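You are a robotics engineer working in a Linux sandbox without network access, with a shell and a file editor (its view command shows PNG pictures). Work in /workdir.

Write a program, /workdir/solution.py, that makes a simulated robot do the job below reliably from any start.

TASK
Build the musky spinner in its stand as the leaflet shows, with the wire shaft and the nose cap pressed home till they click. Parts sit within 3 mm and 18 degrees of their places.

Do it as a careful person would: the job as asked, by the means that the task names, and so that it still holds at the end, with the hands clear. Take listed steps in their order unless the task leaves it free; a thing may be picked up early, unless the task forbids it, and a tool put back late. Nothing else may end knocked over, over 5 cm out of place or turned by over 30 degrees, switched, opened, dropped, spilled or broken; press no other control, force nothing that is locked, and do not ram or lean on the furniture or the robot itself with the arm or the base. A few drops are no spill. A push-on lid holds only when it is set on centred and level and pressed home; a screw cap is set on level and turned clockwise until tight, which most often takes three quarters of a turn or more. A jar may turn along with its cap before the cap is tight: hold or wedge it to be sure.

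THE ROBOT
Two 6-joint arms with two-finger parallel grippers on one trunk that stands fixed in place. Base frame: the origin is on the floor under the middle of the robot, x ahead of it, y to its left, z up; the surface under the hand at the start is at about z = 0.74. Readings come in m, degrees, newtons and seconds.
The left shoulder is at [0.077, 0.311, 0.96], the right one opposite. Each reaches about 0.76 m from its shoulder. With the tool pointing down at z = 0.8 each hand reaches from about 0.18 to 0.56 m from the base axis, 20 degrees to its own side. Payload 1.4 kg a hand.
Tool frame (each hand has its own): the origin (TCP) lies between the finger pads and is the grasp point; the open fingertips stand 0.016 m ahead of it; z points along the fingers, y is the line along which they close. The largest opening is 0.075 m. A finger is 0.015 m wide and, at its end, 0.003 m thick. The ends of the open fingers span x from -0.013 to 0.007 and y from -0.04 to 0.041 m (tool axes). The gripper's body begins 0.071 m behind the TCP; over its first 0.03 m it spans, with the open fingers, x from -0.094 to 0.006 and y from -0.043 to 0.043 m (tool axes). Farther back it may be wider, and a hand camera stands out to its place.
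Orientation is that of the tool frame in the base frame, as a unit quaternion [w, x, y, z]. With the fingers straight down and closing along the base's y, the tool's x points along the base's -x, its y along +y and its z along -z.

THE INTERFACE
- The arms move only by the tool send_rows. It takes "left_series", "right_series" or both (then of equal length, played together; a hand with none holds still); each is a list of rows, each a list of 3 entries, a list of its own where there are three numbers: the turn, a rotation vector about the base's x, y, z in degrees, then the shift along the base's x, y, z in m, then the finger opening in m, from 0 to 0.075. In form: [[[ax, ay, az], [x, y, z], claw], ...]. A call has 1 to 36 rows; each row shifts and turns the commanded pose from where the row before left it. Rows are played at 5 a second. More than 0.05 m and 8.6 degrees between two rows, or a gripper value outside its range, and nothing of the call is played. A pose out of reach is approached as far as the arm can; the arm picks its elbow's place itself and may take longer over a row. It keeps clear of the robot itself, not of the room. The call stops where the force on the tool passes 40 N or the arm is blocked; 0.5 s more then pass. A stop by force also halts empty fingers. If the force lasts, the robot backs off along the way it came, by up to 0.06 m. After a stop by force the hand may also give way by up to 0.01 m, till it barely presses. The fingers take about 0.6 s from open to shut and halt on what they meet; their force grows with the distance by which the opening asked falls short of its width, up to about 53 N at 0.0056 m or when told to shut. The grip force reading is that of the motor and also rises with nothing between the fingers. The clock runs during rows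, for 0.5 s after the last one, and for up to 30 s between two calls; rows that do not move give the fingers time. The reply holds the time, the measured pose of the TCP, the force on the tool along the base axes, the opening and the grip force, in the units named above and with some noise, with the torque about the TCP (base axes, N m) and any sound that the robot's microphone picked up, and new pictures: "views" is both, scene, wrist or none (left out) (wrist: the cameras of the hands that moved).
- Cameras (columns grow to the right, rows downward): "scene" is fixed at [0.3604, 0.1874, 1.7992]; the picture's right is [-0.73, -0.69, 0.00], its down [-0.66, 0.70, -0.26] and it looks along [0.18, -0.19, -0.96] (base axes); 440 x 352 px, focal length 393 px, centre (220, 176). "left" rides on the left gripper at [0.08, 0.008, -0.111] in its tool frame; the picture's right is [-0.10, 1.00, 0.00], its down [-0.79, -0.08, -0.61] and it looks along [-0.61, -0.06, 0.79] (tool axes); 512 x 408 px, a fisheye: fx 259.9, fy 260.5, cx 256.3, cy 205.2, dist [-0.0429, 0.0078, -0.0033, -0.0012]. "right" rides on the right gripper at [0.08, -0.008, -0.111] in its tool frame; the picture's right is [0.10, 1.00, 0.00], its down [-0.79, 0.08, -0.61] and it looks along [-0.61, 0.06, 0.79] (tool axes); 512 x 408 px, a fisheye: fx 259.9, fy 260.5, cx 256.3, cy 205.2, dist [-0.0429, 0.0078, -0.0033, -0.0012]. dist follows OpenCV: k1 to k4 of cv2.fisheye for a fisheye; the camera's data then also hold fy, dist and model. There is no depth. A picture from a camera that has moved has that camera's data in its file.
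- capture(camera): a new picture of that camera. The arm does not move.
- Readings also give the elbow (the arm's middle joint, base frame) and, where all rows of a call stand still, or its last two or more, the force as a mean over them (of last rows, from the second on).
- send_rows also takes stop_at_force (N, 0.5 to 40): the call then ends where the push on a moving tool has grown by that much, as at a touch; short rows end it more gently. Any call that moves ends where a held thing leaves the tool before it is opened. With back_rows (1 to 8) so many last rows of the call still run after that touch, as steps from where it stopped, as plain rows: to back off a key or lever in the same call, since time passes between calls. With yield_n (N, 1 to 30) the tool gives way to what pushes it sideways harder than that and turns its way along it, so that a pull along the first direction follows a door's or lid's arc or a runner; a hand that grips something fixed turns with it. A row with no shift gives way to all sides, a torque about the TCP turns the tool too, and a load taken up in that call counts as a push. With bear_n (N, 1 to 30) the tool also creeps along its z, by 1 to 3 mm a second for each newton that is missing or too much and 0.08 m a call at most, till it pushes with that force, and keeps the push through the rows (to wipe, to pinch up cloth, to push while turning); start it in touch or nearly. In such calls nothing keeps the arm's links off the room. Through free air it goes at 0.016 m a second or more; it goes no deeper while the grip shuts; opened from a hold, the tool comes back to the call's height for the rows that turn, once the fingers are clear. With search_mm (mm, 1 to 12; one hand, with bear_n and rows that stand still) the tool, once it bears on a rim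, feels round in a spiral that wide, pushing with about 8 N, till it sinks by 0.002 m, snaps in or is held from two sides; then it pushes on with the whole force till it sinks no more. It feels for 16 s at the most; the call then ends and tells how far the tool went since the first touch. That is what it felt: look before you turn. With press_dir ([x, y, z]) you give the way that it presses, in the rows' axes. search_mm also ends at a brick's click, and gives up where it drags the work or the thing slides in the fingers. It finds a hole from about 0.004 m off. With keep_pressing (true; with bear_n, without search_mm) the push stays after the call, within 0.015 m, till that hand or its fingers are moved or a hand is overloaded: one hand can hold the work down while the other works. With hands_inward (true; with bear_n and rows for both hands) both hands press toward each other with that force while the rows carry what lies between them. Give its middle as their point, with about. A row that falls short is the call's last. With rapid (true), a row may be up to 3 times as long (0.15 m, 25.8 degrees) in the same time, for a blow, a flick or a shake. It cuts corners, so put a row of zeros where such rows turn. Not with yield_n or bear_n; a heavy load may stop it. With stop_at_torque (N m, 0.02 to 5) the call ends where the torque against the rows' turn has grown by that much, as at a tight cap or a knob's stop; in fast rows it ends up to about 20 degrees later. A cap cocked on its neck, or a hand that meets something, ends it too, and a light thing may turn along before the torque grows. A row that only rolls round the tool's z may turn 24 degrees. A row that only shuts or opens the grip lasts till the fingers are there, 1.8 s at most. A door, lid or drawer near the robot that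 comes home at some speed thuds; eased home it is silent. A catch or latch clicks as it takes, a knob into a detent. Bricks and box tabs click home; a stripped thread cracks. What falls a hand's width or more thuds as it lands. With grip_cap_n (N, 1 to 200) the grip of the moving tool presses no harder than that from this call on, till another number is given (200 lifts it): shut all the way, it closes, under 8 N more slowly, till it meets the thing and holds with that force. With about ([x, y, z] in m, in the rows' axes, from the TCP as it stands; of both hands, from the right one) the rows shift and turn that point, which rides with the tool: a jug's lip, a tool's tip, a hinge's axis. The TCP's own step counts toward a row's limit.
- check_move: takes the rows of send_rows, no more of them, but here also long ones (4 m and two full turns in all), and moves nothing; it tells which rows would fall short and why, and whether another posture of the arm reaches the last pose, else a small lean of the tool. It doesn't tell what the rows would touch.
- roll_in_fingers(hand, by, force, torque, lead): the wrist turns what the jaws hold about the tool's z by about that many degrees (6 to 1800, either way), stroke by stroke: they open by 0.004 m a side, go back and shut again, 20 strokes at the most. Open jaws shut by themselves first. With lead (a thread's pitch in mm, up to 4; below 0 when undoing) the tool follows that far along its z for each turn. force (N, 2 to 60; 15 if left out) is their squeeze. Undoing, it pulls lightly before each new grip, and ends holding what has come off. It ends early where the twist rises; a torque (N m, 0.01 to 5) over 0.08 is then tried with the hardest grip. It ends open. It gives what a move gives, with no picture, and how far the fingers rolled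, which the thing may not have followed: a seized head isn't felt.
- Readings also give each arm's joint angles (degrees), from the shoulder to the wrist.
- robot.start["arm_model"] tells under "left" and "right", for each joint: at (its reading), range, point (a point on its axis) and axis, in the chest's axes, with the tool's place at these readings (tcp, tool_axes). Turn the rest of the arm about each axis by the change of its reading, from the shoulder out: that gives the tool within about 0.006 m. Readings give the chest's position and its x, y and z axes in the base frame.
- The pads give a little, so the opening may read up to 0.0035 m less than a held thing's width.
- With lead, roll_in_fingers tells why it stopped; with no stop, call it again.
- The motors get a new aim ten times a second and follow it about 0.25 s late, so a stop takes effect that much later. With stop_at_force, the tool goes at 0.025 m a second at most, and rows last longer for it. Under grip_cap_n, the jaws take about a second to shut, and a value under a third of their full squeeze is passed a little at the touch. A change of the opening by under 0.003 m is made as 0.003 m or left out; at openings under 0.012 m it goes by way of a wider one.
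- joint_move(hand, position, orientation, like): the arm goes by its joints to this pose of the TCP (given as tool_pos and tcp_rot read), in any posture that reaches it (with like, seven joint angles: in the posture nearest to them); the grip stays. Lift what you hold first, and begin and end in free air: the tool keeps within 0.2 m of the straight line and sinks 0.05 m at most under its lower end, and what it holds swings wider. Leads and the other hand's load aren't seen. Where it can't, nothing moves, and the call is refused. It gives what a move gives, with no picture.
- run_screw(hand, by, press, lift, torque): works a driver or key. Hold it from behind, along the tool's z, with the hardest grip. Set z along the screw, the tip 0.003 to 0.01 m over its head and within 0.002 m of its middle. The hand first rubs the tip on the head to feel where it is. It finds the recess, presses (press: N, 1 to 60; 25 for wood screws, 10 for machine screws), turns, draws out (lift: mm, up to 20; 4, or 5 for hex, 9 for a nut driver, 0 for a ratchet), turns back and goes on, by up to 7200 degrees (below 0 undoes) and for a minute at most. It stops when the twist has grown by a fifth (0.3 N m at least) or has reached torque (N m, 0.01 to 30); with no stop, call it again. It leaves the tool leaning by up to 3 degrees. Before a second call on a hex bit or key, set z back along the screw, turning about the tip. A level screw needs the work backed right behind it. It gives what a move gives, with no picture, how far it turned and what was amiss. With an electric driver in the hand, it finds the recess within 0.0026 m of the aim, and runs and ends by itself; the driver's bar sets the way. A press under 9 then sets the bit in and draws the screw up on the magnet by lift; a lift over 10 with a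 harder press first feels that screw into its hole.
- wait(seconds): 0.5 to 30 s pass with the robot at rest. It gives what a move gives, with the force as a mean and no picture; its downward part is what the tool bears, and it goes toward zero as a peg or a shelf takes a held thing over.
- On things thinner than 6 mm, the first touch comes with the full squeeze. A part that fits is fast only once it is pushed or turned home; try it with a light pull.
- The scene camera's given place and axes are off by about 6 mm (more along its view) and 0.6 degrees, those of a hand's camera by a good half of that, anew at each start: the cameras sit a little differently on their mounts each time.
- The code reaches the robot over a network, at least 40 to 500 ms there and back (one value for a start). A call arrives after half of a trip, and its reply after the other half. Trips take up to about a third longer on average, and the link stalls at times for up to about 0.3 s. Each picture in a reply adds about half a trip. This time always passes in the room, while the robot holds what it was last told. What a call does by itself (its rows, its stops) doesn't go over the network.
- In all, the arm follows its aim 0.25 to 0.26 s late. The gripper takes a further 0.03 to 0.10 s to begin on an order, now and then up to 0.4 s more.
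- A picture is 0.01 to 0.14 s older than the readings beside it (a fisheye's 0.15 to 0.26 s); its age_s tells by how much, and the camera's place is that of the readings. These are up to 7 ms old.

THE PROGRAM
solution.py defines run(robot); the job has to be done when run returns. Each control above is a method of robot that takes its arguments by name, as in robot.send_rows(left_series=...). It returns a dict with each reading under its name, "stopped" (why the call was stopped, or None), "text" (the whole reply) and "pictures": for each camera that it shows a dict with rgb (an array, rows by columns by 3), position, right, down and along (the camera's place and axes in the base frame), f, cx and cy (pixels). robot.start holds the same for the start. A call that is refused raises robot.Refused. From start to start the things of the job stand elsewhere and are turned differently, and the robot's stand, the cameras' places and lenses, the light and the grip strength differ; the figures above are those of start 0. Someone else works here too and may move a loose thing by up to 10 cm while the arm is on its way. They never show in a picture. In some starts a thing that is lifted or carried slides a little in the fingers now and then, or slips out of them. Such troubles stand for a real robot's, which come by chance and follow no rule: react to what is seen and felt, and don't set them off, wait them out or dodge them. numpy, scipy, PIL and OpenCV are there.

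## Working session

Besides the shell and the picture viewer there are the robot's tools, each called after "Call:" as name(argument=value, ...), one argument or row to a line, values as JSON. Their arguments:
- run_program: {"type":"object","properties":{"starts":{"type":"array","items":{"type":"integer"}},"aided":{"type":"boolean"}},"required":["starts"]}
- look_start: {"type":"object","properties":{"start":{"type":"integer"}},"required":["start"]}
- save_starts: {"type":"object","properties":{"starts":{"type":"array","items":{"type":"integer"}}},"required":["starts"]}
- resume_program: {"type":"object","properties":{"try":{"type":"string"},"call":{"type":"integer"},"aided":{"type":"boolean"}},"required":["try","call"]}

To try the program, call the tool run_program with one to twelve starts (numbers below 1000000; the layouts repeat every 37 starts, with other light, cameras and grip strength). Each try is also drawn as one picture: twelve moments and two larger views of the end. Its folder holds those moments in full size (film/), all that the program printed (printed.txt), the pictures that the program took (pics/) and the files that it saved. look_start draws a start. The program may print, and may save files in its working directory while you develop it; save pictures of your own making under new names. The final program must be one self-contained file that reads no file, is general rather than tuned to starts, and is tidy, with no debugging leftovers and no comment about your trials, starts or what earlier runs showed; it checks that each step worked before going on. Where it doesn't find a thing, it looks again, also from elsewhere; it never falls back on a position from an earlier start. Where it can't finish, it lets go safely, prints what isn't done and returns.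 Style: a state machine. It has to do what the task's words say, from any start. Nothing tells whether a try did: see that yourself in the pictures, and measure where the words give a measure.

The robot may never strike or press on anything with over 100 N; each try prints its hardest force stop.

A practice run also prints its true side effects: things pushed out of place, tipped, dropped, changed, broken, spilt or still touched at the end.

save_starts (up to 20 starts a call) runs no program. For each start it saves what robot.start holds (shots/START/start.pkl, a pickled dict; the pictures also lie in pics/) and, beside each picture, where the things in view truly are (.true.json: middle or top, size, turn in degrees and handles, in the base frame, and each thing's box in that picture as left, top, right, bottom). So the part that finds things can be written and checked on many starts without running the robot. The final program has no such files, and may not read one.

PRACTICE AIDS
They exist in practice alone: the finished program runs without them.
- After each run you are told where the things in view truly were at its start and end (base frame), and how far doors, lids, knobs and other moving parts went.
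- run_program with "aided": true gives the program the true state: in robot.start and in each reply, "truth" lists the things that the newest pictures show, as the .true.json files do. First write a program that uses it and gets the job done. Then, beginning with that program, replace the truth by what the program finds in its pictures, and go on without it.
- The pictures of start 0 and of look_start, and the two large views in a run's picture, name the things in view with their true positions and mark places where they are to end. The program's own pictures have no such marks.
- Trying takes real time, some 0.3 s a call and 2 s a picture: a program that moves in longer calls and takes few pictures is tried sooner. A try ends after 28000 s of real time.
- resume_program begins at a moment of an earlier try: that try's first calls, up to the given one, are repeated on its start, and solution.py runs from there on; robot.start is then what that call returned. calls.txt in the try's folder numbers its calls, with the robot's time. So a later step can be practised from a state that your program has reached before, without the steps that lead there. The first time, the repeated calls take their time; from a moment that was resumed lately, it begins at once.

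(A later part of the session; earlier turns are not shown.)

```bash
cd /workdir && cat src/d_*.py
```

```text
# ---------------------------------------------------------------- one arm

class Trouble(Exception):
    """A step did not work out; the state machine decides what to try next."""


class NoWay(Trouble):
    """An arm has no clear way to where it should go, or has fallen short of it."""


class Hand:
    """An arm with its gripper and camera. Poses are true ones, in the frame of the board."""
    # Errors between readings and truth: joint zeros, place of the shoulder, tool, sag, gear play.
    USUAL = np.concatenate([np.zeros(10), [-0.7 * DEG], np.zeros(7), np.radians([.04, .05, .25, -.11, -.03, -.035])])
    SPREAD = np.concatenate([np.radians([4, 1, 1, 3, 3, 3]), [.04, .04, .003], np.radians([.5, .5, .01]),
                             [.0007] * 3, np.radians([.15] * 3), np.radians([.02, .03, .15, .03, .02, .02])])
    PLAY = 0.125 * DEG
    FRICTION = np.radians([.1, .24, .14, .14, .06, .05])
    STIFFNESS = np.array([80.0, 80.0, 80.0, 10.0, 10.0, 10.0])

    def __init__(self, robot, name):
        self.robot, self.name = robot, name
        self.side = 1 if name == 'left' else -1
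        self.chain = Chain(self.side)
        self.frame = pose()
        self.errors, self.drift = self.USUAL.copy(), pose()
        self.q, self.play = None, np.zeros(6)
        self.load, self.way = np.zeros(6), np.zeros(6)
        self.read(robot.start)
        self.aim, self.claw = self.q.copy(), WIDE
        self.mount = inverse(self.chain.forward(self.q)) @ self.camera_as_read(robot.start['pictures'][name])
        self.held, self.burden, self.clicked, self.trail = None, 0.0, False, []

    @staticmethod
    def camera_as_read(picture):
        U, _, V = np.linalg.svd(np.array([picture['right'], picture['down'], picture['along']], float).T)
        return pose(picture['position'], U @ V)

    def read(self, reply):
        """Takes the joint angles from a reply, sharpened by the finer readings of the tool's pose."""
        w, x, y, z = reply[self.name + '_tcp_rot']
        tool = pose(reply[self.name + '_tool_pos'], Rotation.from_quat([x, y, z, w]).as_matrix())
        q = np.radians(np.delete(reply[self.name + '_joint angles'], 2))
        T, J = self.chain.jacobian(q)
        weight = np.repeat([5.0, 0.7], 3)
        q = q + np.linalg.lstsq(np.vstack([J * weight[:, None], np.eye(6)]),
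                                np.append(difference(tool, T) * weight, np.zeros(6)), rcond=None)[0]
        self.pass_through(q)
        self.opening = reply[self.name + '_opening']
        self.force = np.array(reply[self.name + '_wrist_force'])

    def pass_through(self, q):
        if self.q is not None:
            self.play = np.clip(self.play + (q - self.q) / self.PLAY, -1, 1)
        self.q = q

    # -- from readings to truth and back

    def bent(self, q, play, errors):
        """The true joint angles at these readings."""
        T, points, axes = self.chain.links(q)
        masses = np.array([1.5, 1.0, 0.45, 0.4, 0.6])
        centres = np.vstack([(points[1:5] + points[2:]) / 2, apply(T, [-0.04, 0, -0.09])])
        outward = cross(axes[1], UP)
        torque = [9.81 * masses[j - 1:] @ ((centres[j - 1:] - points[j]) @ outward) for j in (1, 2, 3)]
        true = q + errors[:6]
        true[1:4] += errors[18:21] * torque
        true[[0, 4, 5]] += errors[21:] * play[[0, 4, 5]]
        return true

    def base(self, errors):
        shoulder = self.chain.points[0]
        return self.drift @ self.frame @ nudged(pose(shoulder), errors[6:12]) @ pose(-shoulder)

    def tool_at(self, q, play=None, errors=None):
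        errors = self.errors if errors is None else errors
        true = self.bent(q, self.play if play is None else play, errors)
        return self.base(errors) @ self.chain.forward(true) @ nudged(pose(), errors[12:18])

    @property
    def T(self):
        return self.tool_at(self.q)

    @property
    def pads(self):
        return apply(self.T, PAD)

    @property
    def shoulder(self):
        return apply(self.base(self.errors), self.chain.points[0])

    def bearing(self, point):
        return yaw_of(point - self.shoulder)

    def span(self, points):
        """The level distance of points from the shoulder."""
        return np.linalg.norm((points - self.shoulder)[..., :2], axis=-1)

    @staticmethod
    def shortfall(q):
        """How much nearer the shoulder the tool may truly be than the readings tell; it grows with the stretch."""
        return 0.35 * MM / math.sin(max(q[2] - 14 * DEG, 18 * DEG) / 2) ** 2

    def solve(self, T, near=None, slack=0.0):
        """The readings at which the tool is truly at T, or None."""
        goal = inverse(self.base(self.errors)) @ T @ inverse(nudged(pose(), self.errors[12:18]))
        true = self.chain.solve(goal, None if near is None else near + self.errors[:6], slack)
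        if true is None:
            return None
        q = true - self.errors[:6]
        q = q + true - self.bent(q, self.play, self.errors)
        room = 3 * DEG + slack
        return q if ((q > Chain.LOW - room) & (q < Chain.HIGH + room)).all() else None

    def calibrate(self, misses, rounds=3):
        """Fits the errors so that misses(errors), in standard deviations, become small."""
        for _ in range(rounds):
            r = misses(self.errors)
            J = np.array([misses(self.errors + 1e-3 * d) - r for d in np.diag(self.SPREAD)]).T / 1e-3
            x, dx = (self.errors - self.USUAL) / self.SPREAD, np.zeros(len(self.SPREAD))
            for k in range(5):
                w = 1 / (1 + ((r + J @ dx) / 2.5) ** 2) if k else np.ones(len(r))
                dx = -np.linalg.solve(J.T @ (J * w[:, None]) + np.eye(len(x)), J.T @ (w * r) + x)
            self.errors = self.errors + dx * self.SPREAD

    # -- moving

    def give(self, force, q):
        """How far the joints' aims have to lead for the pads to exert this force."""
        T, J = self.chain.jacobian(q + self.errors[:6])
        return J.T @ np.append(force, cross(T[:3, :3] @ PAD, force)) / self.STIFFNESS

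    def lead(self, q):
        """How far the aims lead the joints there, for their load, their friction and what the hand carries."""
        return self.load + self.way * self.FRICTION + self.give(self.burden * UP, q)

    def rows(self, aims):
        poses = [self.chain.forward(q) for q in [self.aim] + list(aims)]
        places = np.round([T[:3, 3] - poses[0][:3, 3] for T in poses], 4)
        return [[np.degrees(difference(b, a)[3:]).tolist(), step.tolist(), float(self.claw)]
                for a, b, step in zip(poses, poses[1:], np.diff(places, axis=0))]

    def paced(self, aims):
        """The aims, with more put in wherever a step is too long for a row."""
        steps = []
        for a, b in zip([self.aim] + list(aims), aims):
            d = difference(self.chain.forward(b), self.chain.forward(a))
            count = math.ceil(max(np.linalg.norm(d[:3]) / 0.045, np.linalg.norm(d[3:]) / (8 * DEG), 1))
            steps += list(np.linspace(a, b, count + 1)[1:])
        return steps

    def first_short(self, aims):
        """The index of the first of these aims that the robot would refuse to reach, or None."""
        verdict = self.robot.check_move(**{self.name + '_series': self.rows(aims)})
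        short = re.search(r'fall short: row (\d+)', verdict['text'])
        return short and int(short[1]) - 1

    def play_rows(self, aims, hold=0, picture=False, opening=None, **options):
        """Leads the joints' aims through these angles, a row each, and reads where the arm has got to.

        hold: so many still rows follow. opening: the fingers go to it in those."""
        rows, hold = self.rows(self.paced(aims)), max(hold, 3 * picture)
        if opening not in (None, self.claw):
            self.claw, hold = opening, 6
        rows += [[[0, 0, 0], [0, 0, 0], float(self.claw)]] * hold
        lag = self.lead(self.q) - self.way * self.FRICTION
        for aim in aims[:-2]:
            self.pass_through(np.clip(self.q, aim - lag - self.FRICTION, aim - lag + self.FRICTION))
        for k in range(0, len(rows), 36):
            views = 'wrist' if picture and k + 36 >= len(rows) else 'none'
            try:
                reply = self.robot.send_rows(**{self.name + '_series': rows[k:k + 36]}, views=views, **options)
            except self.robot.Refused as refusal:
                reply = dict(self.robot.wait(seconds=0.5), stopped=str(refusal))
            self.clicked |= re.search('heard:.*(snap|click)', reply['text']) is not None
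            if reply['stopped'] or 'out of reach' in reply['text']:
                self.read(self.robot.wait(seconds=0.5))
                self.aim, self.load = self.q, -self.give(self.burden * UP, self.q)
                if not reply['stopped'] and not len(aims):
                    return reply
                raise Trouble(reply['stopped']) if reply['stopped'] else NoWay(f'the {self.name} arm falls short')
        self.read(reply)
        self.aim = aims[-1] if len(aims) else self.aim
        return reply

    def drive(self, path, free=True, **options):
        """Makes the joints follow a path. free: the tool touches nothing, so where they end tells their load."""
        start, aims = self.q, []
        for last, q in zip([start] + path, path):
            self.way = np.clip(self.way + (q - last) / (0.25 * DEG), -1, 1)
            aims.append(q + self.lead(q))
        reply = self.play_rows(aims, **options)
        if free:
            trust = 0.9 if np.abs(self.q - start).max() > 5 * DEG else 0.55
            self.load = self.load + trust * (self.aim - self.q - self.lead(self.q))
            if np.abs(self.load).max() > 3 * DEG and not self.burden:
                self.aim, self.load = self.q + self.way * self.FRICTION, np.zeros(6)
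        return reply

    def bear(self, weight):
        """Takes up a weight that rests in the fingers, or gives it back to its support, without moving it."""
        change, self.burden = self.give((weight - self.burden) * UP, self.q), weight
        if change.any():
            self.play_rows([self.aim + change * share for share in np.linspace(0.1, 1, 10)], hold=2)

    def eased(self, corners, speed):
        """A path through joint angles on straight lines of the joints, easing in and out of each."""
        path, last = [], self.q
        for q in corners:
            mid = self.chain.forward((last + q) / 2)
            span = np.abs(difference(self.chain.forward(q), mid)) + np.abs(difference(mid, self.chain.forward(last)))
            n = math.ceil(max(np.linalg.norm(span[:3]) / speed, np.linalg.norm(span[3:]) / (5 * DEG),
                              np.abs(q - last).max() / (6 * DEG), 0.5) + 1)
            s = np.arange(1, n + 1) / n
            path += [last + (q - last) * t for t in s - 0.25 * np.sin(2 * math.pi * s) / (2 * math.pi)]
            last = q
        return path

    def follow(self, corners, speed=0.03, **options):
        path = self.eased(corners, speed)
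        self.trail = (self.trail + [self.q] + corners[:-1])[-6:]
        return self.drive(path, **options)

    def allowed(self, corners):
        """Whether the robot's own care for its arms lets this one go that way."""
        path = self.eased(corners, 0.035)
        return self.first_short([q + self.lead(q) for q in path[::-1 - (len(path) - 1) // 36][::-1]]) is None

    def line(self, T, step):
        """Joint angles along the straight way of the tool to T."""
        start = self.T
        d = difference(T, start)
        n = math.ceil(max(np.linalg.norm(d[:3]) / step, np.linalg.norm(d[3:]) / (3 * DEG), 1e-3))
        path = [self.q]
        for k in range(1, n + 1):
            path.append(self.solve(nudged(start, d * k / n), path[-1], slack=3 * DEG))
            if path[-1] is None:
                raise Trouble(f'the {self.name} arm cannot reach')
        return path[1:]

    def glide(self, T, step=0.006, **options):
        return self.drive(self.line(T, step), **options)

    def settle(self, T, within=1 * MM):
        """Goes to T, and corrects till the pads are that near to their place; it does not force its way."""
        miss = np.inf
        for _ in range(3):
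            self.glide(T, 0.003)
            last, miss = miss, np.linalg.norm(self.pads - apply(T, PAD))
            if miss < within:
                break
            if miss > max(4 * MM, 0.8 * last):
                self.relax()
                raise Trouble(f'something is in the way of the {self.name} hand')

    def relax(self):
        """Takes the joints' aims back to where the joints are."""
        self.load, self.way = np.zeros(6), np.zeros(6)
        self.play_rows([self.q + self.lead(self.q)], hold=2)

    def sway(self, shifts):
        """Leads the aim through shifts from where it is, and tells where the pads are then."""
        rest, J = self.aim, self.chain.jacobian(self.aim)[1]
        self.play_rows([rest + np.linalg.solve(J, np.append(d, [0, 0, 0])) for d in shifts], hold=2)
        return self.pads

    def stir(self, radius):
        """Leads the aim twice round a level circle, and back to its middle."""
        self.sway([yawed(k * 50 * DEG) @ [radius, 0, 0] for k in range(15)] + [np.zeros(3)])

    def strength(self, q):
        """How hard the pads can push down from these joint angles before the aims come too near the robot."""
        push, hull = self.give(-UP, q), self.hull(self.opening)
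        for force in range(32, 8, -2):
            aim = q + force * push
            if (np.clip(aim, Chain.LOW, Chain.HIGH) == aim).all() and gap_to(
                    ROBOT, apply(self.chain.forward(aim), hull)) > 4 * MM:
                return force
        return 8

    def stroke(self, T, force):
        """From resting at T, pushes straight down with a force and eases off again; tells the force reached."""
        q = self.line(T, 1.0)[-1]
        rest, push = q + self.lead(q), self.give(-UP, q)
        aims = [rest + f * push for f in range(0, force + 1, 4)]
        short = self.first_short(aims + [aims[-1] + push])
        aims = aims if short is None else aims[:max(1, short - 1)]
        self.play_rows(aims + aims[::-1], hold=1)
        return 4 * (len(aims) - 1)

    def grip(self, opening, force=200, **options):
        self.claw = float(np.clip(opening, 0, WIDE))
        return self.play_rows([], hold=3, grip_cap_n=force, **options)

    # -- seeing

    def view(self, reply=None):
        """The hand camera's picture from a reply, or a new one, at the pose that the readings give."""
        if reply is None or self.name not in reply['pictures']:
            reply = self.robot.capture(camera=self.name)
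        view = View(reply['pictures'][self.name], self.T @ self.mount)
        view.hand, view.q, view.play, view.tool = self, self.q, self.play, self.T
        view.own = [Body(gripper(self.opening), self.T, weight=0)]
        return view

    def find_mount(self):
        """Places the camera on the gripper by the outlines of the open fingers."""
        picture, fits = self.robot.capture(camera=self.name)['pictures'][self.name], []
        for nearer in np.arange(-12, 13, 3) * MM:
            view = View(picture, backed(self.mount, -nearer), [3 * MM] * 3 + [0.25 * DEG] * 3)
            fingers = Body(gripper(self.opening), pose())
            slide(view, view, [fingers], np.zeros(3), 18)
            fit([view], [fingers], (6, 4, 3))
            view.prior, view.x = self.mount, np.linalg.solve(view.basis, difference(view.T, self.mount))
            fit([view], [fingers], (3, 2, 1.5))
            fits.append((match(fingers), view.T))
        quality, mount = max(fits, key=first)
        if quality > 0.8:
            self.mount = mount
        return quality > 0.8

    # -- room

    def bones(self, q):
        """The joints of the arm from the shoulder to the gripper, and the tool's pose."""
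        T, points, _ = self.chain.links(q + self.errors[:6])
        base = self.base(self.errors)
        return apply(base, points[1:]), base @ T

    def camera_box(self):
        return apply(self.mount, [0, 0, -0.01])

    def hull(self, opening):
        """Points on the gripper and its camera, in the tool's frame."""
        finger = np.vstack([p.skin for p in FINGER_PIECES]) + [0, opening / 2, 0]
        ball = self.camera_box() + 0.018 * unit([d for d in itertools.product((-1, 0, 1), repeat=3) if any(d)])
        return np.vstack([finger, finger * [1, -1, 1], ball] + [p.skin for p in HAND_PIECES])

    def cloud(self, q=None, opening=None):
        """Points on the whole arm, for the other one to keep clear of."""
        joints, T = self.bones(self.q if q is None else q)
        spine = np.vstack([np.linspace(a, b, 7) for a, b in zip(joints, joints[1:])])
        flesh = spine[:, None] + LIMB * np.vstack([np.eye(3), -np.eye(3)])
        return np.vstack([flesh.reshape(-1, 3), apply(T, self.hull(self.opening if opening is None else opening))])

    def balls(self, q, hull):
        """Centres and radii of balls that cover the arm where the robot itself takes it to be."""
        T, joints, _ = self.chain.links(q)
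        spine = np.vstack([np.linspace(a, b, 7) for a, b in zip(joints[1:], joints[2:])])
        return np.vstack([spine, apply(T, hull[::5])]), np.repeat([0.062, 0.0], [len(spine), len(hull[::5])])


class Room:
    """Distances between one arm and a cloud of points, the ground and what stands round the board."""
    LEVERS = np.array([.55, .55, .45, .27, .2, .14])

    def __init__(self, hand, points, opening, cargo=None, floor=-1.0, other=None):
        self.hand, self.points, self.opening, self.cargo, self.floor = hand, points, opening, cargo, floor
        self.hull, self.to_robot = hand.hull(opening), inverse(hand.base(hand.errors))
        self.rival = other and other.balls(other.q, other.hull(other.opening))

    def of_tool(self, T, ease=0.0):
        """ease: so much is added to the distances of the fingertips, which are placed more exactly."""
        local = apply(inverse(T), self.points)
        local = local[(np.abs(local - [0, 0, -0.06]) < [0.14, 0.11, 0.125]).all(1)]
        gaps = [0.05]
        if len(local):
            folded = np.column_stack([local[:, 0], np.abs(local[:, 1]) - self.opening / 2, local[:, 2]])
            gaps += [piece.distance(folded).min() + ease * share for piece, share in zip(FINGER_PIECES, (1, 1, 0.5))]
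            gaps += [piece.distance(local).min() for piece in HAND_PIECES]
            gaps.append(np.linalg.norm(local - self.hand.camera_box(), axis=1).min() - 0.018)
        X = apply(T, self.hull) + UP * ease * (self.hull[:, 2:] > -0.012)
        if self.cargo is not None:
            load = apply(T, self.cargo)
            near = self.points[((self.points > load.min(0) - 0.03) & (self.points < load.max(0) + 0.03)).all(1)]
            if len(near):
                gaps.append(cKDTree(load).query(near)[0].min() - 2 * MM)
            X = np.vstack([X, load])
        gaps.append((X[:, 2] - np.maximum(ground(X), self.floor)).min())
        return min(gaps + [gap_to(KEEP_OUT, X), gap_to(ROBOT, apply(self.to_robot, X))])

    def of_arm(self, q, ease=0.0):
        joints, T = self.hand.bones(q)
        as_read = apply(self.hand.chain.forward(q), self.hull)
        gap = min(self.of_tool(T, ease), joints[:, 2].min() - 0.05, gap_to(ROBOT, as_read))
        if self.rival:
            centres, radii = self.hand.balls(q, self.hull)
            gap = min(gap, (cdist(centres, self.rival[0]) - radii[:, None] - self.rival[1]).min())
        high = self.points[self.points[:, 2] > joints[:, 2].min() - 0.1]
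        if len(high):
            for a, b in zip(joints, joints[1:]):
                t = np.clip((high - a) @ (b - a) / ((b - a) @ (b - a)), 0, 1)
                gap = min(gap, np.linalg.norm(high - a - t[:, None] * (b - a), axis=1).min() - LIMB)
        return gap

    def passable(self, a, b, margins, most):
        """Whether the straight line of the joints from a to b keeps clear; the margins hold at its ends."""
        length = np.abs(b - a) @ self.LEVERS
        s = 0.0
        while s < length:
            needed = min(most, margins[0] + 4 * most * s, margins[1] + 4 * most * (length - s))
            gap = self.of_arm(a + (b - a) * s / length)
            if gap < needed:
                return False
            s += max(gap, 0.012)
        return True

    def route(self, goal, thorough=False):
        """Corners of a clear way of the joints to the goal, with as wide a berth as can be had; or None."""
        hand = self.hand
        nodes = [hand.q, goal] + hand.trail * thorough
        for q, (up, back) in itertools.product(nodes[:2], ((.04, 0), (.1, 0), (0, .06), (.06, .1), (.16, .12))):
            T = hand.tool_at(q)
            nodes.append(hand.solve(shifted(T, up * UP - back * unit((T[:3, 3] - hand.shoulder) * [1, 1, 0])), q))
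        nodes += [hand.solve(backed(hand.tool_at(q), 0.07), q) for q in nodes[:2]]
        for swing, posture in itertools.product((-15, 10, 35), ((-5, 105, 45), (15, 70, 20), (-25, 110, 40))):
            nodes.append(np.radians([swing, *posture, 90, 0]))
        way = self.shortest(nodes, 0.022) or self.shortest(nodes, 0.01)
        if way is None and thorough:
            scatter = np.random.default_rng(0).normal(size=(40, 6)) * np.linspace(0.01, 0.06, 40)[:, None]
            nodes += [np.clip(q + d / self.LEVERS, Chain.LOW, Chain.HIGH) for q in nodes[:2] for d in scatter]
            way = self.shortest(nodes, 0.008)
        return way

    def shortest(self, nodes, most):
        """The shortest way from the first node to the second that keeps that far from things where it can."""
        nodes = [q for q in nodes if q is not None]
        margins = [self.of_arm(q) - 2 * MM for q in nodes]

        def length(a, b):
            return np.linalg.norm((nodes[a] - nodes[b]) * self.LEVERS)

        queue, done = [(0.0, 0.0, [0])], set()
        while queue:
            _, cost, way = heapq.heappop(queue)
            here = way[-1]
            if here in done or (len(way) > 1 and not self.passable(
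                    nodes[way[-2]], nodes[here], (margins[way[-2]], margins[here]), most)):
                continue
            if here == 1:
                return [nodes[k] for k in way[1:]]
            done.add(here)
            for k in range(1, len(nodes)):
                if k not in done and (k == 1 or margins[k] > most / 2):
                    further = cost + length(here, k) + 0.03
                    heapq.heappush(queue, (further + length(k, 1), further, way + [k]))
        return None
```

```bash
cd /workdir && cat src/e_*.py
```

```text
# ---------------------------------------------------------------- what is where

# Places to look at, mirrored for the right hand, and from how many sides.
ON_BOARD = ((-0.09, 0.19, 1), (0.09, 0.22, 2), (0.11, 0.03, 2), (-0.07, 0.03, 1))
OFF_BOARD = ((-0.2, 0.08, 2), (-0.17, 0.26, 1), (0.0, 0.3, 2), (0.19, 0.25, 2), (0.2, 0.08, 2))
PARKED = np.radians([-12, -5, 100, 50, 90, 0])
# A part is taken as found where this share of its outline lies on edges.
SURE = 0.48


def coloured(view, colour):
    """Which pixels have that colour; None for the greys, which only their outlines tell from the ground."""
    r, g, b = cv2.split(view.image + 6)
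    tests = {'red': lambda: (r > 2 * g) & (r > 1.8 * b) & (g < 1.45 * b) & (r > 40),
             'green': lambda: (g > 1.3 * r) & (g > 1.5 * b) & (g > 35),
             'purple': lambda: (b > 1.5 * g) & (r > 1.15 * g) & (b > 35),
             'orange': lambda: (r > 1.55 * g) & (g > 1.45 * b) & (r > 40),
             'brass': lambda: (r > 1.05 * g) & (r < 1.55 * g) & (g > 1.7 * b) & (r > 40)}
    return tests[colour]() if colour in tests else None


def colour_spots(view):
    """Directions, in the camera's frame, of the red, green and purple spots of a picture."""
    spots = {}
    for colour in ('red', 'green', 'purple'):
        _, _, stats, centres = cv2.connectedComponentsWithStats(coloured(view, colour).astype(np.uint8))
        spots[colour] = np.vstack([view.directions(centres[1:][stats[1:, 4] >= 8]), [0, 0, -1]])
    return spots


def spot_misses(view, camera):
    """For each coloured part of the kit: how far the nearest spot of its colour is from where it should show."""
    misses = []
    for design in (GREEN, FIRST_RED, SECOND_RED, BULLET, SHAFT):
        away = view.spots[design.pieces[0].colour] - unit(apply(inverse(camera), design.seat + UP * design.height / 2))
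        misses.append(away[np.argmin((away * away).sum(1))])
    return np.array(misses)


def tilted(yaw, tilt, spin):
    """A part's turn, from angles in degrees: spun about its bore, tilted, and then turned about the vertical."""
    return yawed(yaw * DEG) @ rot([tilt * DEG, 0, 0]) @ yawed(spin * DEG)


def resting(design, place, R):
    """The pose of a part that rests, turned like that, with the middle of its coloured portion over a place."""
    middle = R @ design.mark.mean(0) * [1, 1, 0]
    return pose(np.append(place[:2], float(ground(place)) - (design.points @ R[2]).min()) - middle, R)


def spoon_poses(design, views, place, count=6):
    """Different poses of a spoon round a place, lying in any way, that lay the rims of its blades on edges.

    Many poses are drawn at random; in each round the best are kept and improved by ever smaller changes."""
    random, maps, centre = np.random.default_rng(0), [EdgeMap(v, place) for v in views], design.mark.mean(0)
    rims = np.vstack([blade.points[:32:2] for blade in design.pieces[1:]]) - centre
    hull = np.vstack([rims, design.pieces[0].points[::8] - centre])
    R = Rotation.from_quat(random.normal(size=(30000, 4))).as_matrix()[:, None]
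    p = place + random.normal(size=(30000, 1, 3)) * 0.011
    for keep, width, step in ((900, 5, 3), (500, 4, 2.5), (300, 3, 2), (200, 3, 1.5), (120, 2, 1.2), (80, 2, 0.8),
                              (50, 1, 0.6), (50, 1, 0.4)):
        X = p[:, :, None] + hull @ R.swapaxes(2, 3)
        sunk = (ground(X) - X[..., 2]).max(2)
        lift = (sunk if p.shape[1] == 1 else np.maximum(0, sunk - 1.5 * MM))[..., None] * UP
        p, loops = p + lift, (X + lift[:, :, None])[:, :, :len(rims)].reshape(*sunk.shape, 2, -1, 3)
        for edges in maps:
            edges.widen(width)
        blades = sum(edges.score(loops) for edges in maps)
        score = blades.sum(2) + blades.min(2)
        rows = np.argsort(-score.max(1))[:keep]
        R, p = R[rows, score.argmax(1)[rows]], p[rows, score.argmax(1)[rows]]
        change = random.normal(size=(keep, 9000 // keep, 6)) * step * np.repeat([0.7 * MM, 2.5 * DEG], 3)
        change[:, 0] = 0
        turns = Rotation.from_rotvec(change[..., 3:].reshape(-1, 3)).as_matrix().reshape(keep, -1, 3, 3)
        R, p = turns @ R[:, None], p[:, None] + change[..., :3]
    poses = []
    for turn, middle in zip(R[:, 0], p[:, 0]):
        T = pose(middle - turn @ centre, turn)
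        if all(np.linalg.norm(T[:3, 3] - P[:3, 3]) > 5 * MM or abs(T[:3, 0] @ P[:3, 0]) < 0.97 for P in poses):
            poses.append(T)
    return poses[:count]


def middle_of(design, T):
    return apply(T, design.mark.mean(0))


def skin_of(pieces, T):
    return apply(T, np.vstack([piece.skin for piece in pieces]))


class Bench:
    """The two hands and all that they know of the things on the table."""

    def __init__(self, robot):
        self.robot = robot
        self.hands = [Hand(robot, 'left'), Hand(robot, 'right')]
        self.things = {d: Body(d.pieces, pose(d.seat)) for d in LEAFLET if d.seat is not None}
        self.pegs = Body(PEGS, pose())
        self.missing = dict.fromkeys([STAND, SKIRT, LARGE_SPOON, SMALL_SPOON])
        self.views = []

    def other(self, hand):
        return self.hands[hand is self.hands[0]]

    def place(self, design, T):
        """Notes where a thing is; the stand stays upright and keeps what is built on it."""
        if design is STAND:
            T = pose([*T[:2, 3], float(ground(T[:3, 3]))])
        self.things[design] = Body(self.things[design].pieces if design in self.things else design.pieces, T)
        self.missing.pop(design, None)

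    def lose(self, design, near):
        """Notes that a thing has to be looked for, and where to begin."""
        self.missing[design] = np.array([near[0], near[1], 0.01])
        if design is not STAND:
            self.things.pop(design, None)

    def scenery(self, *without):
        """The known things as bodies that stay where they are in a fit; only those on their pegs count in it."""
        return [self.pegs] + [Body(b.pieces, b.T, weight=self.seated(d)) for d, b in self.things.items()
                              if d not in without]

    def seated(self, design):
        return design.seat is not None and np.linalg.norm(self.things[design].p - design.seat) < 2 * MM

    def obstacles(self, *without):
        return np.vstack([skin_of(b.pieces, b.T) for b in self.scenery(*without)])

    def room(self, hand, opening=None, without=(), alone=False, careful=False, cargo=True, extra=()):
        """careful: keep above all loose things, as some of them have not been found yet."""
        points, other = np.vstack([self.obstacles(*without), *extra]), None if alone else self.other(hand)
        if other:
            points = np.vstack([points, other.cloud()])
            if other.held:
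                points = np.vstack([points, skin_of(other.held.pieces, other.T @ other.held.T)])
        load = skin_of(hand.held.pieces, hand.held.T) if hand.held and cargo else None
        return Room(hand, points, hand.opening if opening is None else opening, load, 0.065 if careful else -1.0, other)

    def travel(self, hand, goal, opening=None, speed=0.035, **options):
        """Takes a hand to joint angles by a clear way, parking the other one if that is in the way.

        The fingers narrow to the opening before the way, or widen to it after."""
        hand.drift, pause = pose(), []
        if opening is not None and opening < hand.claw:
            hand.claw, pause = opening, [hand.q]
        for attempt in range(3):
            room = self.room(hand, hand.claw or hand.opening, careful=bool(self.missing))
            way = room.route(goal, thorough=attempt > 0) if room.of_arm(goal) > 2 * MM else None
            if way and (attempt or hand.allowed(way)):
                with contextlib.suppress(NoWay):
                    return hand.follow(pause + way, speed, opening=opening, **options)
                pause = []
            if not self.park(self.other(hand)) and self.park(hand):
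                self.park(self.other(hand))
        raise NoWay(f'no clear way for the {hand.name} hand')

    def park(self, hand):
        """Takes a hand up to its own side, and tells whether there was a way."""
        hand.drift = pose()
        if np.abs(hand.q - PARKED).max() < 5 * DEG:
            return True
        way = self.room(hand).route(PARKED, thorough=True)
        if way and hand.allowed(way):
            hand.follow(way, 0.035)
            return True
        return False

    # -- finding the board and the errors of the arms

    def first_look(self):
        """Pictures from poses that are high and near enough to be safe before anything is known."""
        self.views = []

        def go(hand, x, y, z, heading, pitch, roll, **options):
            s = hand.side
            q = hand.chain.solve(pose([x, 0.05 + s * y, z], tool_axes(s * heading * DEG, pitch * DEG, s * roll * DEG)))
            return hand.follow([q], 0.04, hold=2, **options)

        for hand in self.hands:
            for pitch in (65, 78, 50):
                go(hand, 0.37, 0.3 - 0.05 * hand.side, 1.05, 0, pitch, 0)
                if hand.find_mount():
                    break
            else:
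                raise Trouble(f'the {hand.name} camera does not show the fingers clearly')
        for hand in self.hands:
            for spot in ((.34, .26, .93, -40, 28, 18), (.29, .2, 1.0, -15, 3, 0), (.37, .07, .93, -12, 22, -22),
                         (.28, .03, .95, -40, 10, 0), (.35, .16, .99, 15, 12, 22), (.36, .22, .92, -5, 15, -20)):
                self.views.append(hand.view(go(hand, *spot, picture=True)))
            go(hand, 0.27, 0.38, 1.02, 0, 20, 0)

    def find_board(self):
        """Places the board, and with it both arms, by the kit's coloured parts."""
        for view in self.views:
            view.spots = colour_spots(view)

        def support(shift):
            misses = np.vstack([spot_misses(v, shifted(v.T, -shift)) for v in self.views])
            return np.exp(-0.5 * (misses ** 2).sum(1) / 0.07 ** 2).sum()

        origin = max(grid(0.24, 0.03) + [0.48, 0.05, 0.749], key=support)
        for hand in self.hands:
            hand.frame, hand.errors = pose(-origin), Hand.USUAL.copy()
            views = [v for v in self.views if v.hand is hand]

            def misses(errors):
                return np.vstack([spot_misses(v, hand.tool_at(v.q, v.play, errors) @ hand.mount) for v in views])

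            for width in (0.09, 0.05, 0.025, 0.012):
                weight = 3 / width / (1 + (misses(hand.errors) ** 2).sum(1, keepdims=True) / width ** 2)
                hand.calibrate(lambda errors: (misses(errors) * weight).ravel(), 2)
            if (np.linalg.norm(misses(hand.errors), axis=1) < 0.015).sum() < 2 * len(views):
                raise Trouble('the kit is not in sight')

    def landmarks(self, eye, *without):
        return self.scenery(*without) + [Body(board_edges(eye), pose(), weight=0.3)]

    def register(self, view, shift=0.7 * MM, turn=0.15 * DEG, reaches=(3, 2, 1.5), loose=(), without=()):
        """Corrects a view's pose by the known things in it; loose bodies are fitted along with it."""
        hand = view.hand
        view.tool = hand.tool_at(view.q, view.play)
        view.T = view.tool @ hand.mount
        view.own[0].T = view.tool
        known = self.landmarks(view.p, *without)
        fans = [grid(6 * MM, 0.6 * MM) @ view.T[:3, :3].T] if loose else []
        if hand.shortfall(view.q) > 2 * MM:
            joints = hand.bones(view.q)[0]
            fans.insert(0, np.outer(np.arange(-2 * MM, 1.3 * hand.shortfall(view.q), MM), unit(joints[2] - joints[0])))
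        for offsets in fans:
            score = sweep([view], [b for b in known if b.weight] + list(loose), offsets)
            view.T = shifted(view.T, -offsets[np.argmax(score * (1 - 4 * np.linalg.norm(offsets, axis=1)))])
            view.own[0].T = view.T @ inverse(hand.mount)
        view.loosen([shift] * 3 + [turn] * 3)
        fit([view], known + list(loose), reaches)
        view.own[0].T = view.T @ inverse(hand.mount)
        view.matched = sum(b.seen[0, 1] for b in known[:-1])
        view.covariance = view.basis @ np.linalg.inv(view.information) @ view.basis.T
        view.loosen([0] * 6)
        return view

    def refine_arms(self, reaches):
        """Fits the arms' errors to the outlines of the kit in all pictures so far."""
        for hand in self.hands:
            views = [self.register(v, 4 * MM, 1 * DEG, reaches) for v in self.views if v.hand is hand]
            views = [v for v in views if v.matched > 40]
            if len(views) < 4:
                raise Trouble('the kit does not show clearly')
            floor = np.diag([0.4 * MM] * 3 + [0.07 * DEG] * 3) ** 2
            roots = [np.linalg.cholesky(np.linalg.inv(4 * v.covariance + floor)).T for v in views]
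            hand.calibrate(lambda errors: np.concatenate([
                root @ difference(hand.tool_at(v.q, v.play, errors) @ hand.mount, v.T)
                for v, root in zip(views, roots)]))
        for view in self.views:
            self.register(view)

    # -- looking

    def vantages(self, point, hands, seen_from=(), distances=(0.2, 0.26, 0.34), elevations=(50, 35, 65), dip=20,
                 without=()):
        """Hands and their joint angles for a clear view of a point, from a side not yet used; the best first.

        dip: how far under the camera's axis the point is to show."""
        options = []
        for hand, turn, (i, distance), (j, elevation) in itertools.product(
                hands, range(-90, 91, 15), enumerate(distances), enumerate(elevations)):
            heading = hand.bearing(point) + turn * DEG
            sight = yawed(heading) @ [math.cos(elevation * DEG), 0, -math.sin(elevation * DEG)]
            apart = [angle_between(sight, s) / DEG for s in seen_from]
            sameness = max([0] + [max(60 - a, 2 * (a - 75)) for a in apart])
            options.append((abs(turn) / 60 + 0.6 * i + 0.3 * j + sameness / 12 + 4 * hand.span(point), len(options),
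                            hand, heading, sight, distance, elevation))
        rooms = {hand: self.room(hand, WIDE, alone=True, careful=bool(self.missing)) for hand in hands}
        solids = self.obstacles(*without) - point
        for _, _, hand, heading, sight, distance, elevation in sorted(options):
            along = -solids @ sight
            if ((along > 0.02) & (np.linalg.norm(solids + along[:, None] * sight, axis=1) < 0.008)).sum() > 3:
                continue
            R = tool_axes(heading, (53 + dip - elevation) * DEG)
            q = hand.solve(pose(point - distance * sight - R @ hand.mount[:3, 3], R))
            if q is not None and q[2] > 32 * DEG and rooms[hand].of_arm(q) > 0.015:
                yield hand, q

    def look_at(self, point, count=2, hands=None, **options):
        """Registered views of a point from different sides."""
        views, hands = [], hands or [hand for hand in self.hands if not hand.held]
        for _ in range(count):
            vantages = self.vantages(point, hands, [unit(point - v.p) for v in views], **options)
            for hand, q in itertools.islice(vantages, 0, 9, 3):
                with contextlib.suppress(NoWay):
                    view = hand.view(self.travel(hand, q, WIDE, picture=True))
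                    views.append(self.register(view, without=options.get('without', ())))
                    break
        return views

    def scan(self, spots):
        """Views of these places of both halves of the table, so many of each."""
        views = []
        for side, (x, y, count) in itertools.product(self.hands, spots):
            views += self.look_at(np.array([x, y * side.side, 0.01]), count, None if side.held else [side],
                                  distances=(0.24, 0.3, 0.38))
        return views

    def board_in(self, views):
        """The board's pose in these views, and by how much it matches better there than where it was."""
        edges = [piece for eye in ((1, 1, 0), (-1, -1, 0)) for piece in board_edges(np.array(eye))[:2]]
        pieces = PEGS + edges + board_edges(np.zeros(3))[4:]
        others, offsets, guesses = [Body(b.pieces, b.T, weight=0) for b in self.scenery()[1:]], grid(0.04, 0.002), []
        for yaw in np.radians(np.arange(-6, 6.5, 0.75)):
            score = sweep(views, [Body(pieces, pose(R=yawed(yaw)))], offsets, others)
            guesses.append((score.max(), pose(offsets[score.argmax()], yawed(yaw))))
        boards = [Body(pieces, T, [3 * MM, 3 * MM, 0, 0, 0, 1 * DEG]) for T in (pose(), max(guesses, key=first)[1])]
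        for board in boards:
            fit(views, [board] + others, (4, 3))
            fit([copy.copy(v).loosen([0.7 * MM] * 3 + [0.15 * DEG] * 3) for v in views], [board] + others, (3, 2, 1.5))
        return boards[1].T, match(boards[1]) - match(boards[0])

    def follow_board(self):
        """Looks whether the board has been pushed; if so, the frame of the work goes along with it."""
        views = self.scan([(0.07, 0.19, 1), (-0.06, 0.16, 1)])
        for view in views:
            view.T = view.tool @ view.hand.mount
            view.own[0].T = view.tool
        T, gain = self.board_in(views)
        if gain > 0.1:
            self.views = []
            for hand in self.hands:
                hand.frame = inverse(T) @ hand.frame

    # -- finding a part

    def evidence(self, design, view):
        """Per pixel: how much it looks like the part, and whether it shows anything but known things."""
        like = coloured(view, design.colour)
        free = np.ones(view.image.shape[:2], np.uint8)
        for body in self.scenery(design) + view.own:
            for piece in body.pieces:
                o = Outline(view, body, piece, 5.0)
                if len(o.X):
                    corners = np.round(o.polygon).astype(np.int32)
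                    cv2.polylines(free, [corners], False, 0, 8)
                    if piece.kind == 'solid':
                        cv2.fillPoly(free, [corners], 0)
        if like is None:
            smooth = cv2.GaussianBlur(view.image, (0, 0), 0.6)
            slope = np.linalg.norm(np.dstack([cv2.Sobel(smooth, -1, i, 1 - i, scale=0.25) for i in (0, 1)]), axis=2)
            like = np.clip(slope / (view.grain + 0.035 * smooth.mean(2)) - 0.8, 0, 1)
            for corners in (RIM, RIM + UP * TABLE):
                cv2.polylines(free, [view.trace(corners)], True, 0, 6)
            cv2.polylines(free, [view.trace(LABEL)], True, 0, 6)
            cv2.fillPoly(free, [view.trace(LABEL)], 0)
            free *= cv2.fillPoly(np.zeros_like(free), [view.trace(FIELD)], 1)
        return np.dstack([like * free, free]).astype(np.float32)

    def likely_places(self, design, views, count):
        """Places where the views agree that there is something like the part."""
        step = 3 * MM
        X = np.stack(np.meshgrid(np.arange(-0.18, 0.23, step), np.arange(-0.3, 0.295, step), [0.0], indexing='ij'),
                     -1)[:, :, 0]
        size = np.ptp(design.mark, axis=0)
        heights = [0.03, 0.05] if design is STAND else np.array([0.3, 0.7]) * size.min()
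        total = np.zeros(X.shape[:2] + (len(heights), 2))
        for view in views:
            image = self.evidence(design, view)
            for k, height in enumerate(heights):
                X[..., 2] = ground(X) + height
                uv = view.project(X)
                nearness = np.minimum(1, 0.25 / np.linalg.norm(X - view.p, axis=2)) ** 2
                total[:, :, k] += view.sample(uv, image) * (view.inside(uv, 8) * nearness)[..., None]
        score = ((total[..., 0] / (total[..., 1] + 0.1 * len(views) + 1e-6)) ** 2).sum(2)
        score = cv2.GaussianBlur(score, (0, 0), size.max() / 5 / step)
        places = []
        for _ in range(count):
            places.append(X.reshape(-1, 3)[score.argmax()].copy())
            score[np.linalg.norm((X - places[-1])[..., :2], axis=2) < 0.03] = -1
        return places

    def loosened(self, design, T, shift=3 * MM, turn=6 * DEG):
        """A body for a part at about T, free in the ways in which it can differ from that."""
        pieces = self.things[design].pieces if design in self.things else design.pieces
        if not design.bladed and T[2, 2] > 0.99:
            return Body(pieces, T, [shift, shift, shift / 4, turn / 6, turn / 6, 0])
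        return Body(pieces, T, [shift] * 3 + [turn, turn, turn * design.bladed], T[:3, :3])

    def best_views(self, views, point, count):
        """The views that show a point best, from different sides."""
        def worth(view):
            ray = unit(apply(inverse(view.T), [point]))
            hidden = any(np.isfinite(o.meets(ray)[0]) for o in view.own_outlines())
            return (view.inside(view.project(point), 12) and not hidden) / np.linalg.norm(point - view.p)

        worths, chosen = {v: worth(v) for v in views}, []
        while len(chosen) < count and worths and max(worths.values()) > 0:
            chosen.append(max(worths, key=worths.get))
            for v in worths:
                worths[v] *= min(1, angle_between(point - v.p, point - chosen[-1].p) / (40 * DEG))
            del worths[chosen[-1]]
        return chosen

    def guesses(self, design, views, place, others):
        """Poses of a part round a place that are worth fitting."""
        if design.bladed:
            return spoon_poses(design, views, place)
        offsets, guesses = grid(0.024, 0.002), []
        if design.seat is not None and np.linalg.norm((design.seat - place)[:2]) < 0.025:
            guesses.append((1.0, pose(design.seat)))
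        for tilt in design.rests:
            for yaw in range(0, 360, 3 if design is SHAFT else 12) if tilt else [0]:
                T = resting(design, place, tilted(yaw, tilt, 0))
                score = sweep(views[:3], [Body(design.pieces, T)], offsets, others)
                guesses.append((score.max(), shifted(T, offsets[score.argmax()])))
        return [T for _, T in sorted(guesses, key=first)[-3:]]

    def identify(self, design, views, place):
        """The part's best fit round a place, and how well it matches."""
        views, best = self.best_views(views, place, 4), (0.0, None)
        others = [Body([p for p in b.pieces if np.linalg.norm(apply(b.T, p.points.mean(0)) - place) < 0.15],
                       b.T, weight=0) for b in self.scenery(design)]
        for T in self.guesses(design, views, place, others) if views else []:
            body = self.loosened(design, T, 4 * MM, 8 * DEG)
            fit(views, [body] + others, (4, 3))
            fit([copy.copy(v).loosen([0.5 * MM] * 3 + [0.1 * DEG] * 3) for v in views], [body] + others, (3, 2, 1.5))
            best = max(best, (match(body), body), key=first)
        return best

    def search(self, design, views, places=None):
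        """The part's best fit, anywhere on or beside the board if no places are given, and how well it matches."""
        best = (0.0, None)
        for place in places or self.likely_places(design, views, 5):
            best = max(best, self.identify(design, views, place), key=first)
            if best[0] > 0.65:
                break
        return best

    def locate(self, design):
        """Looks for a missing thing: round its last place, then all over the board, then beside it."""
        if self.missing[design] is not None:
            self.views += self.look_at(self.missing[design], distances=(0.3, 0.26, 0.36), without=[design])
        for spots in ((), ON_BOARD, OFF_BOARD):
            self.views += self.scan(spots)
            quality, body = self.search(design, self.views)
            if 0.25 < quality < 0.7:
                self.views += self.look_at(middle_of(design, body.T), without=[design])
                quality, body = self.search(design, self.views)
            if quality > SURE:
                return self.place(design, body.T)
        self.views = []
        raise Trouble(f'the {design.name} is nowhere to be seen')

    def measure(self, design):
        """Places a loose thing exactly, by two close views."""
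        T = self.things[design].T
        views = self.look_at(middle_of(design, T), distances=(0.17, 0.21, 0.26, 0.34), without=[design])
        body = self.loosened(design, T, 2 * MM, 5 * DEG)
        others = [Body(b.pieces, b.T, weight=0) for b in self.scenery(design)]
        fit(views, [body] + others, (5, 3))
        fit([copy.copy(v).loosen([0.4 * MM] * 3 + [0.08 * DEG] * 3) for v in views], [body] + others, (3, 2, 1.5))
        if match(body) < 0.65:
            body = max((match(body), body), self.search(design, views, [middle_of(design, T)]), key=first)[1]
        if match(body) < SURE:
            self.lose(design, T[:3, 3])
            raise Trouble(f'the {design.name} is not where it was')
        self.place(design, body.T)
```

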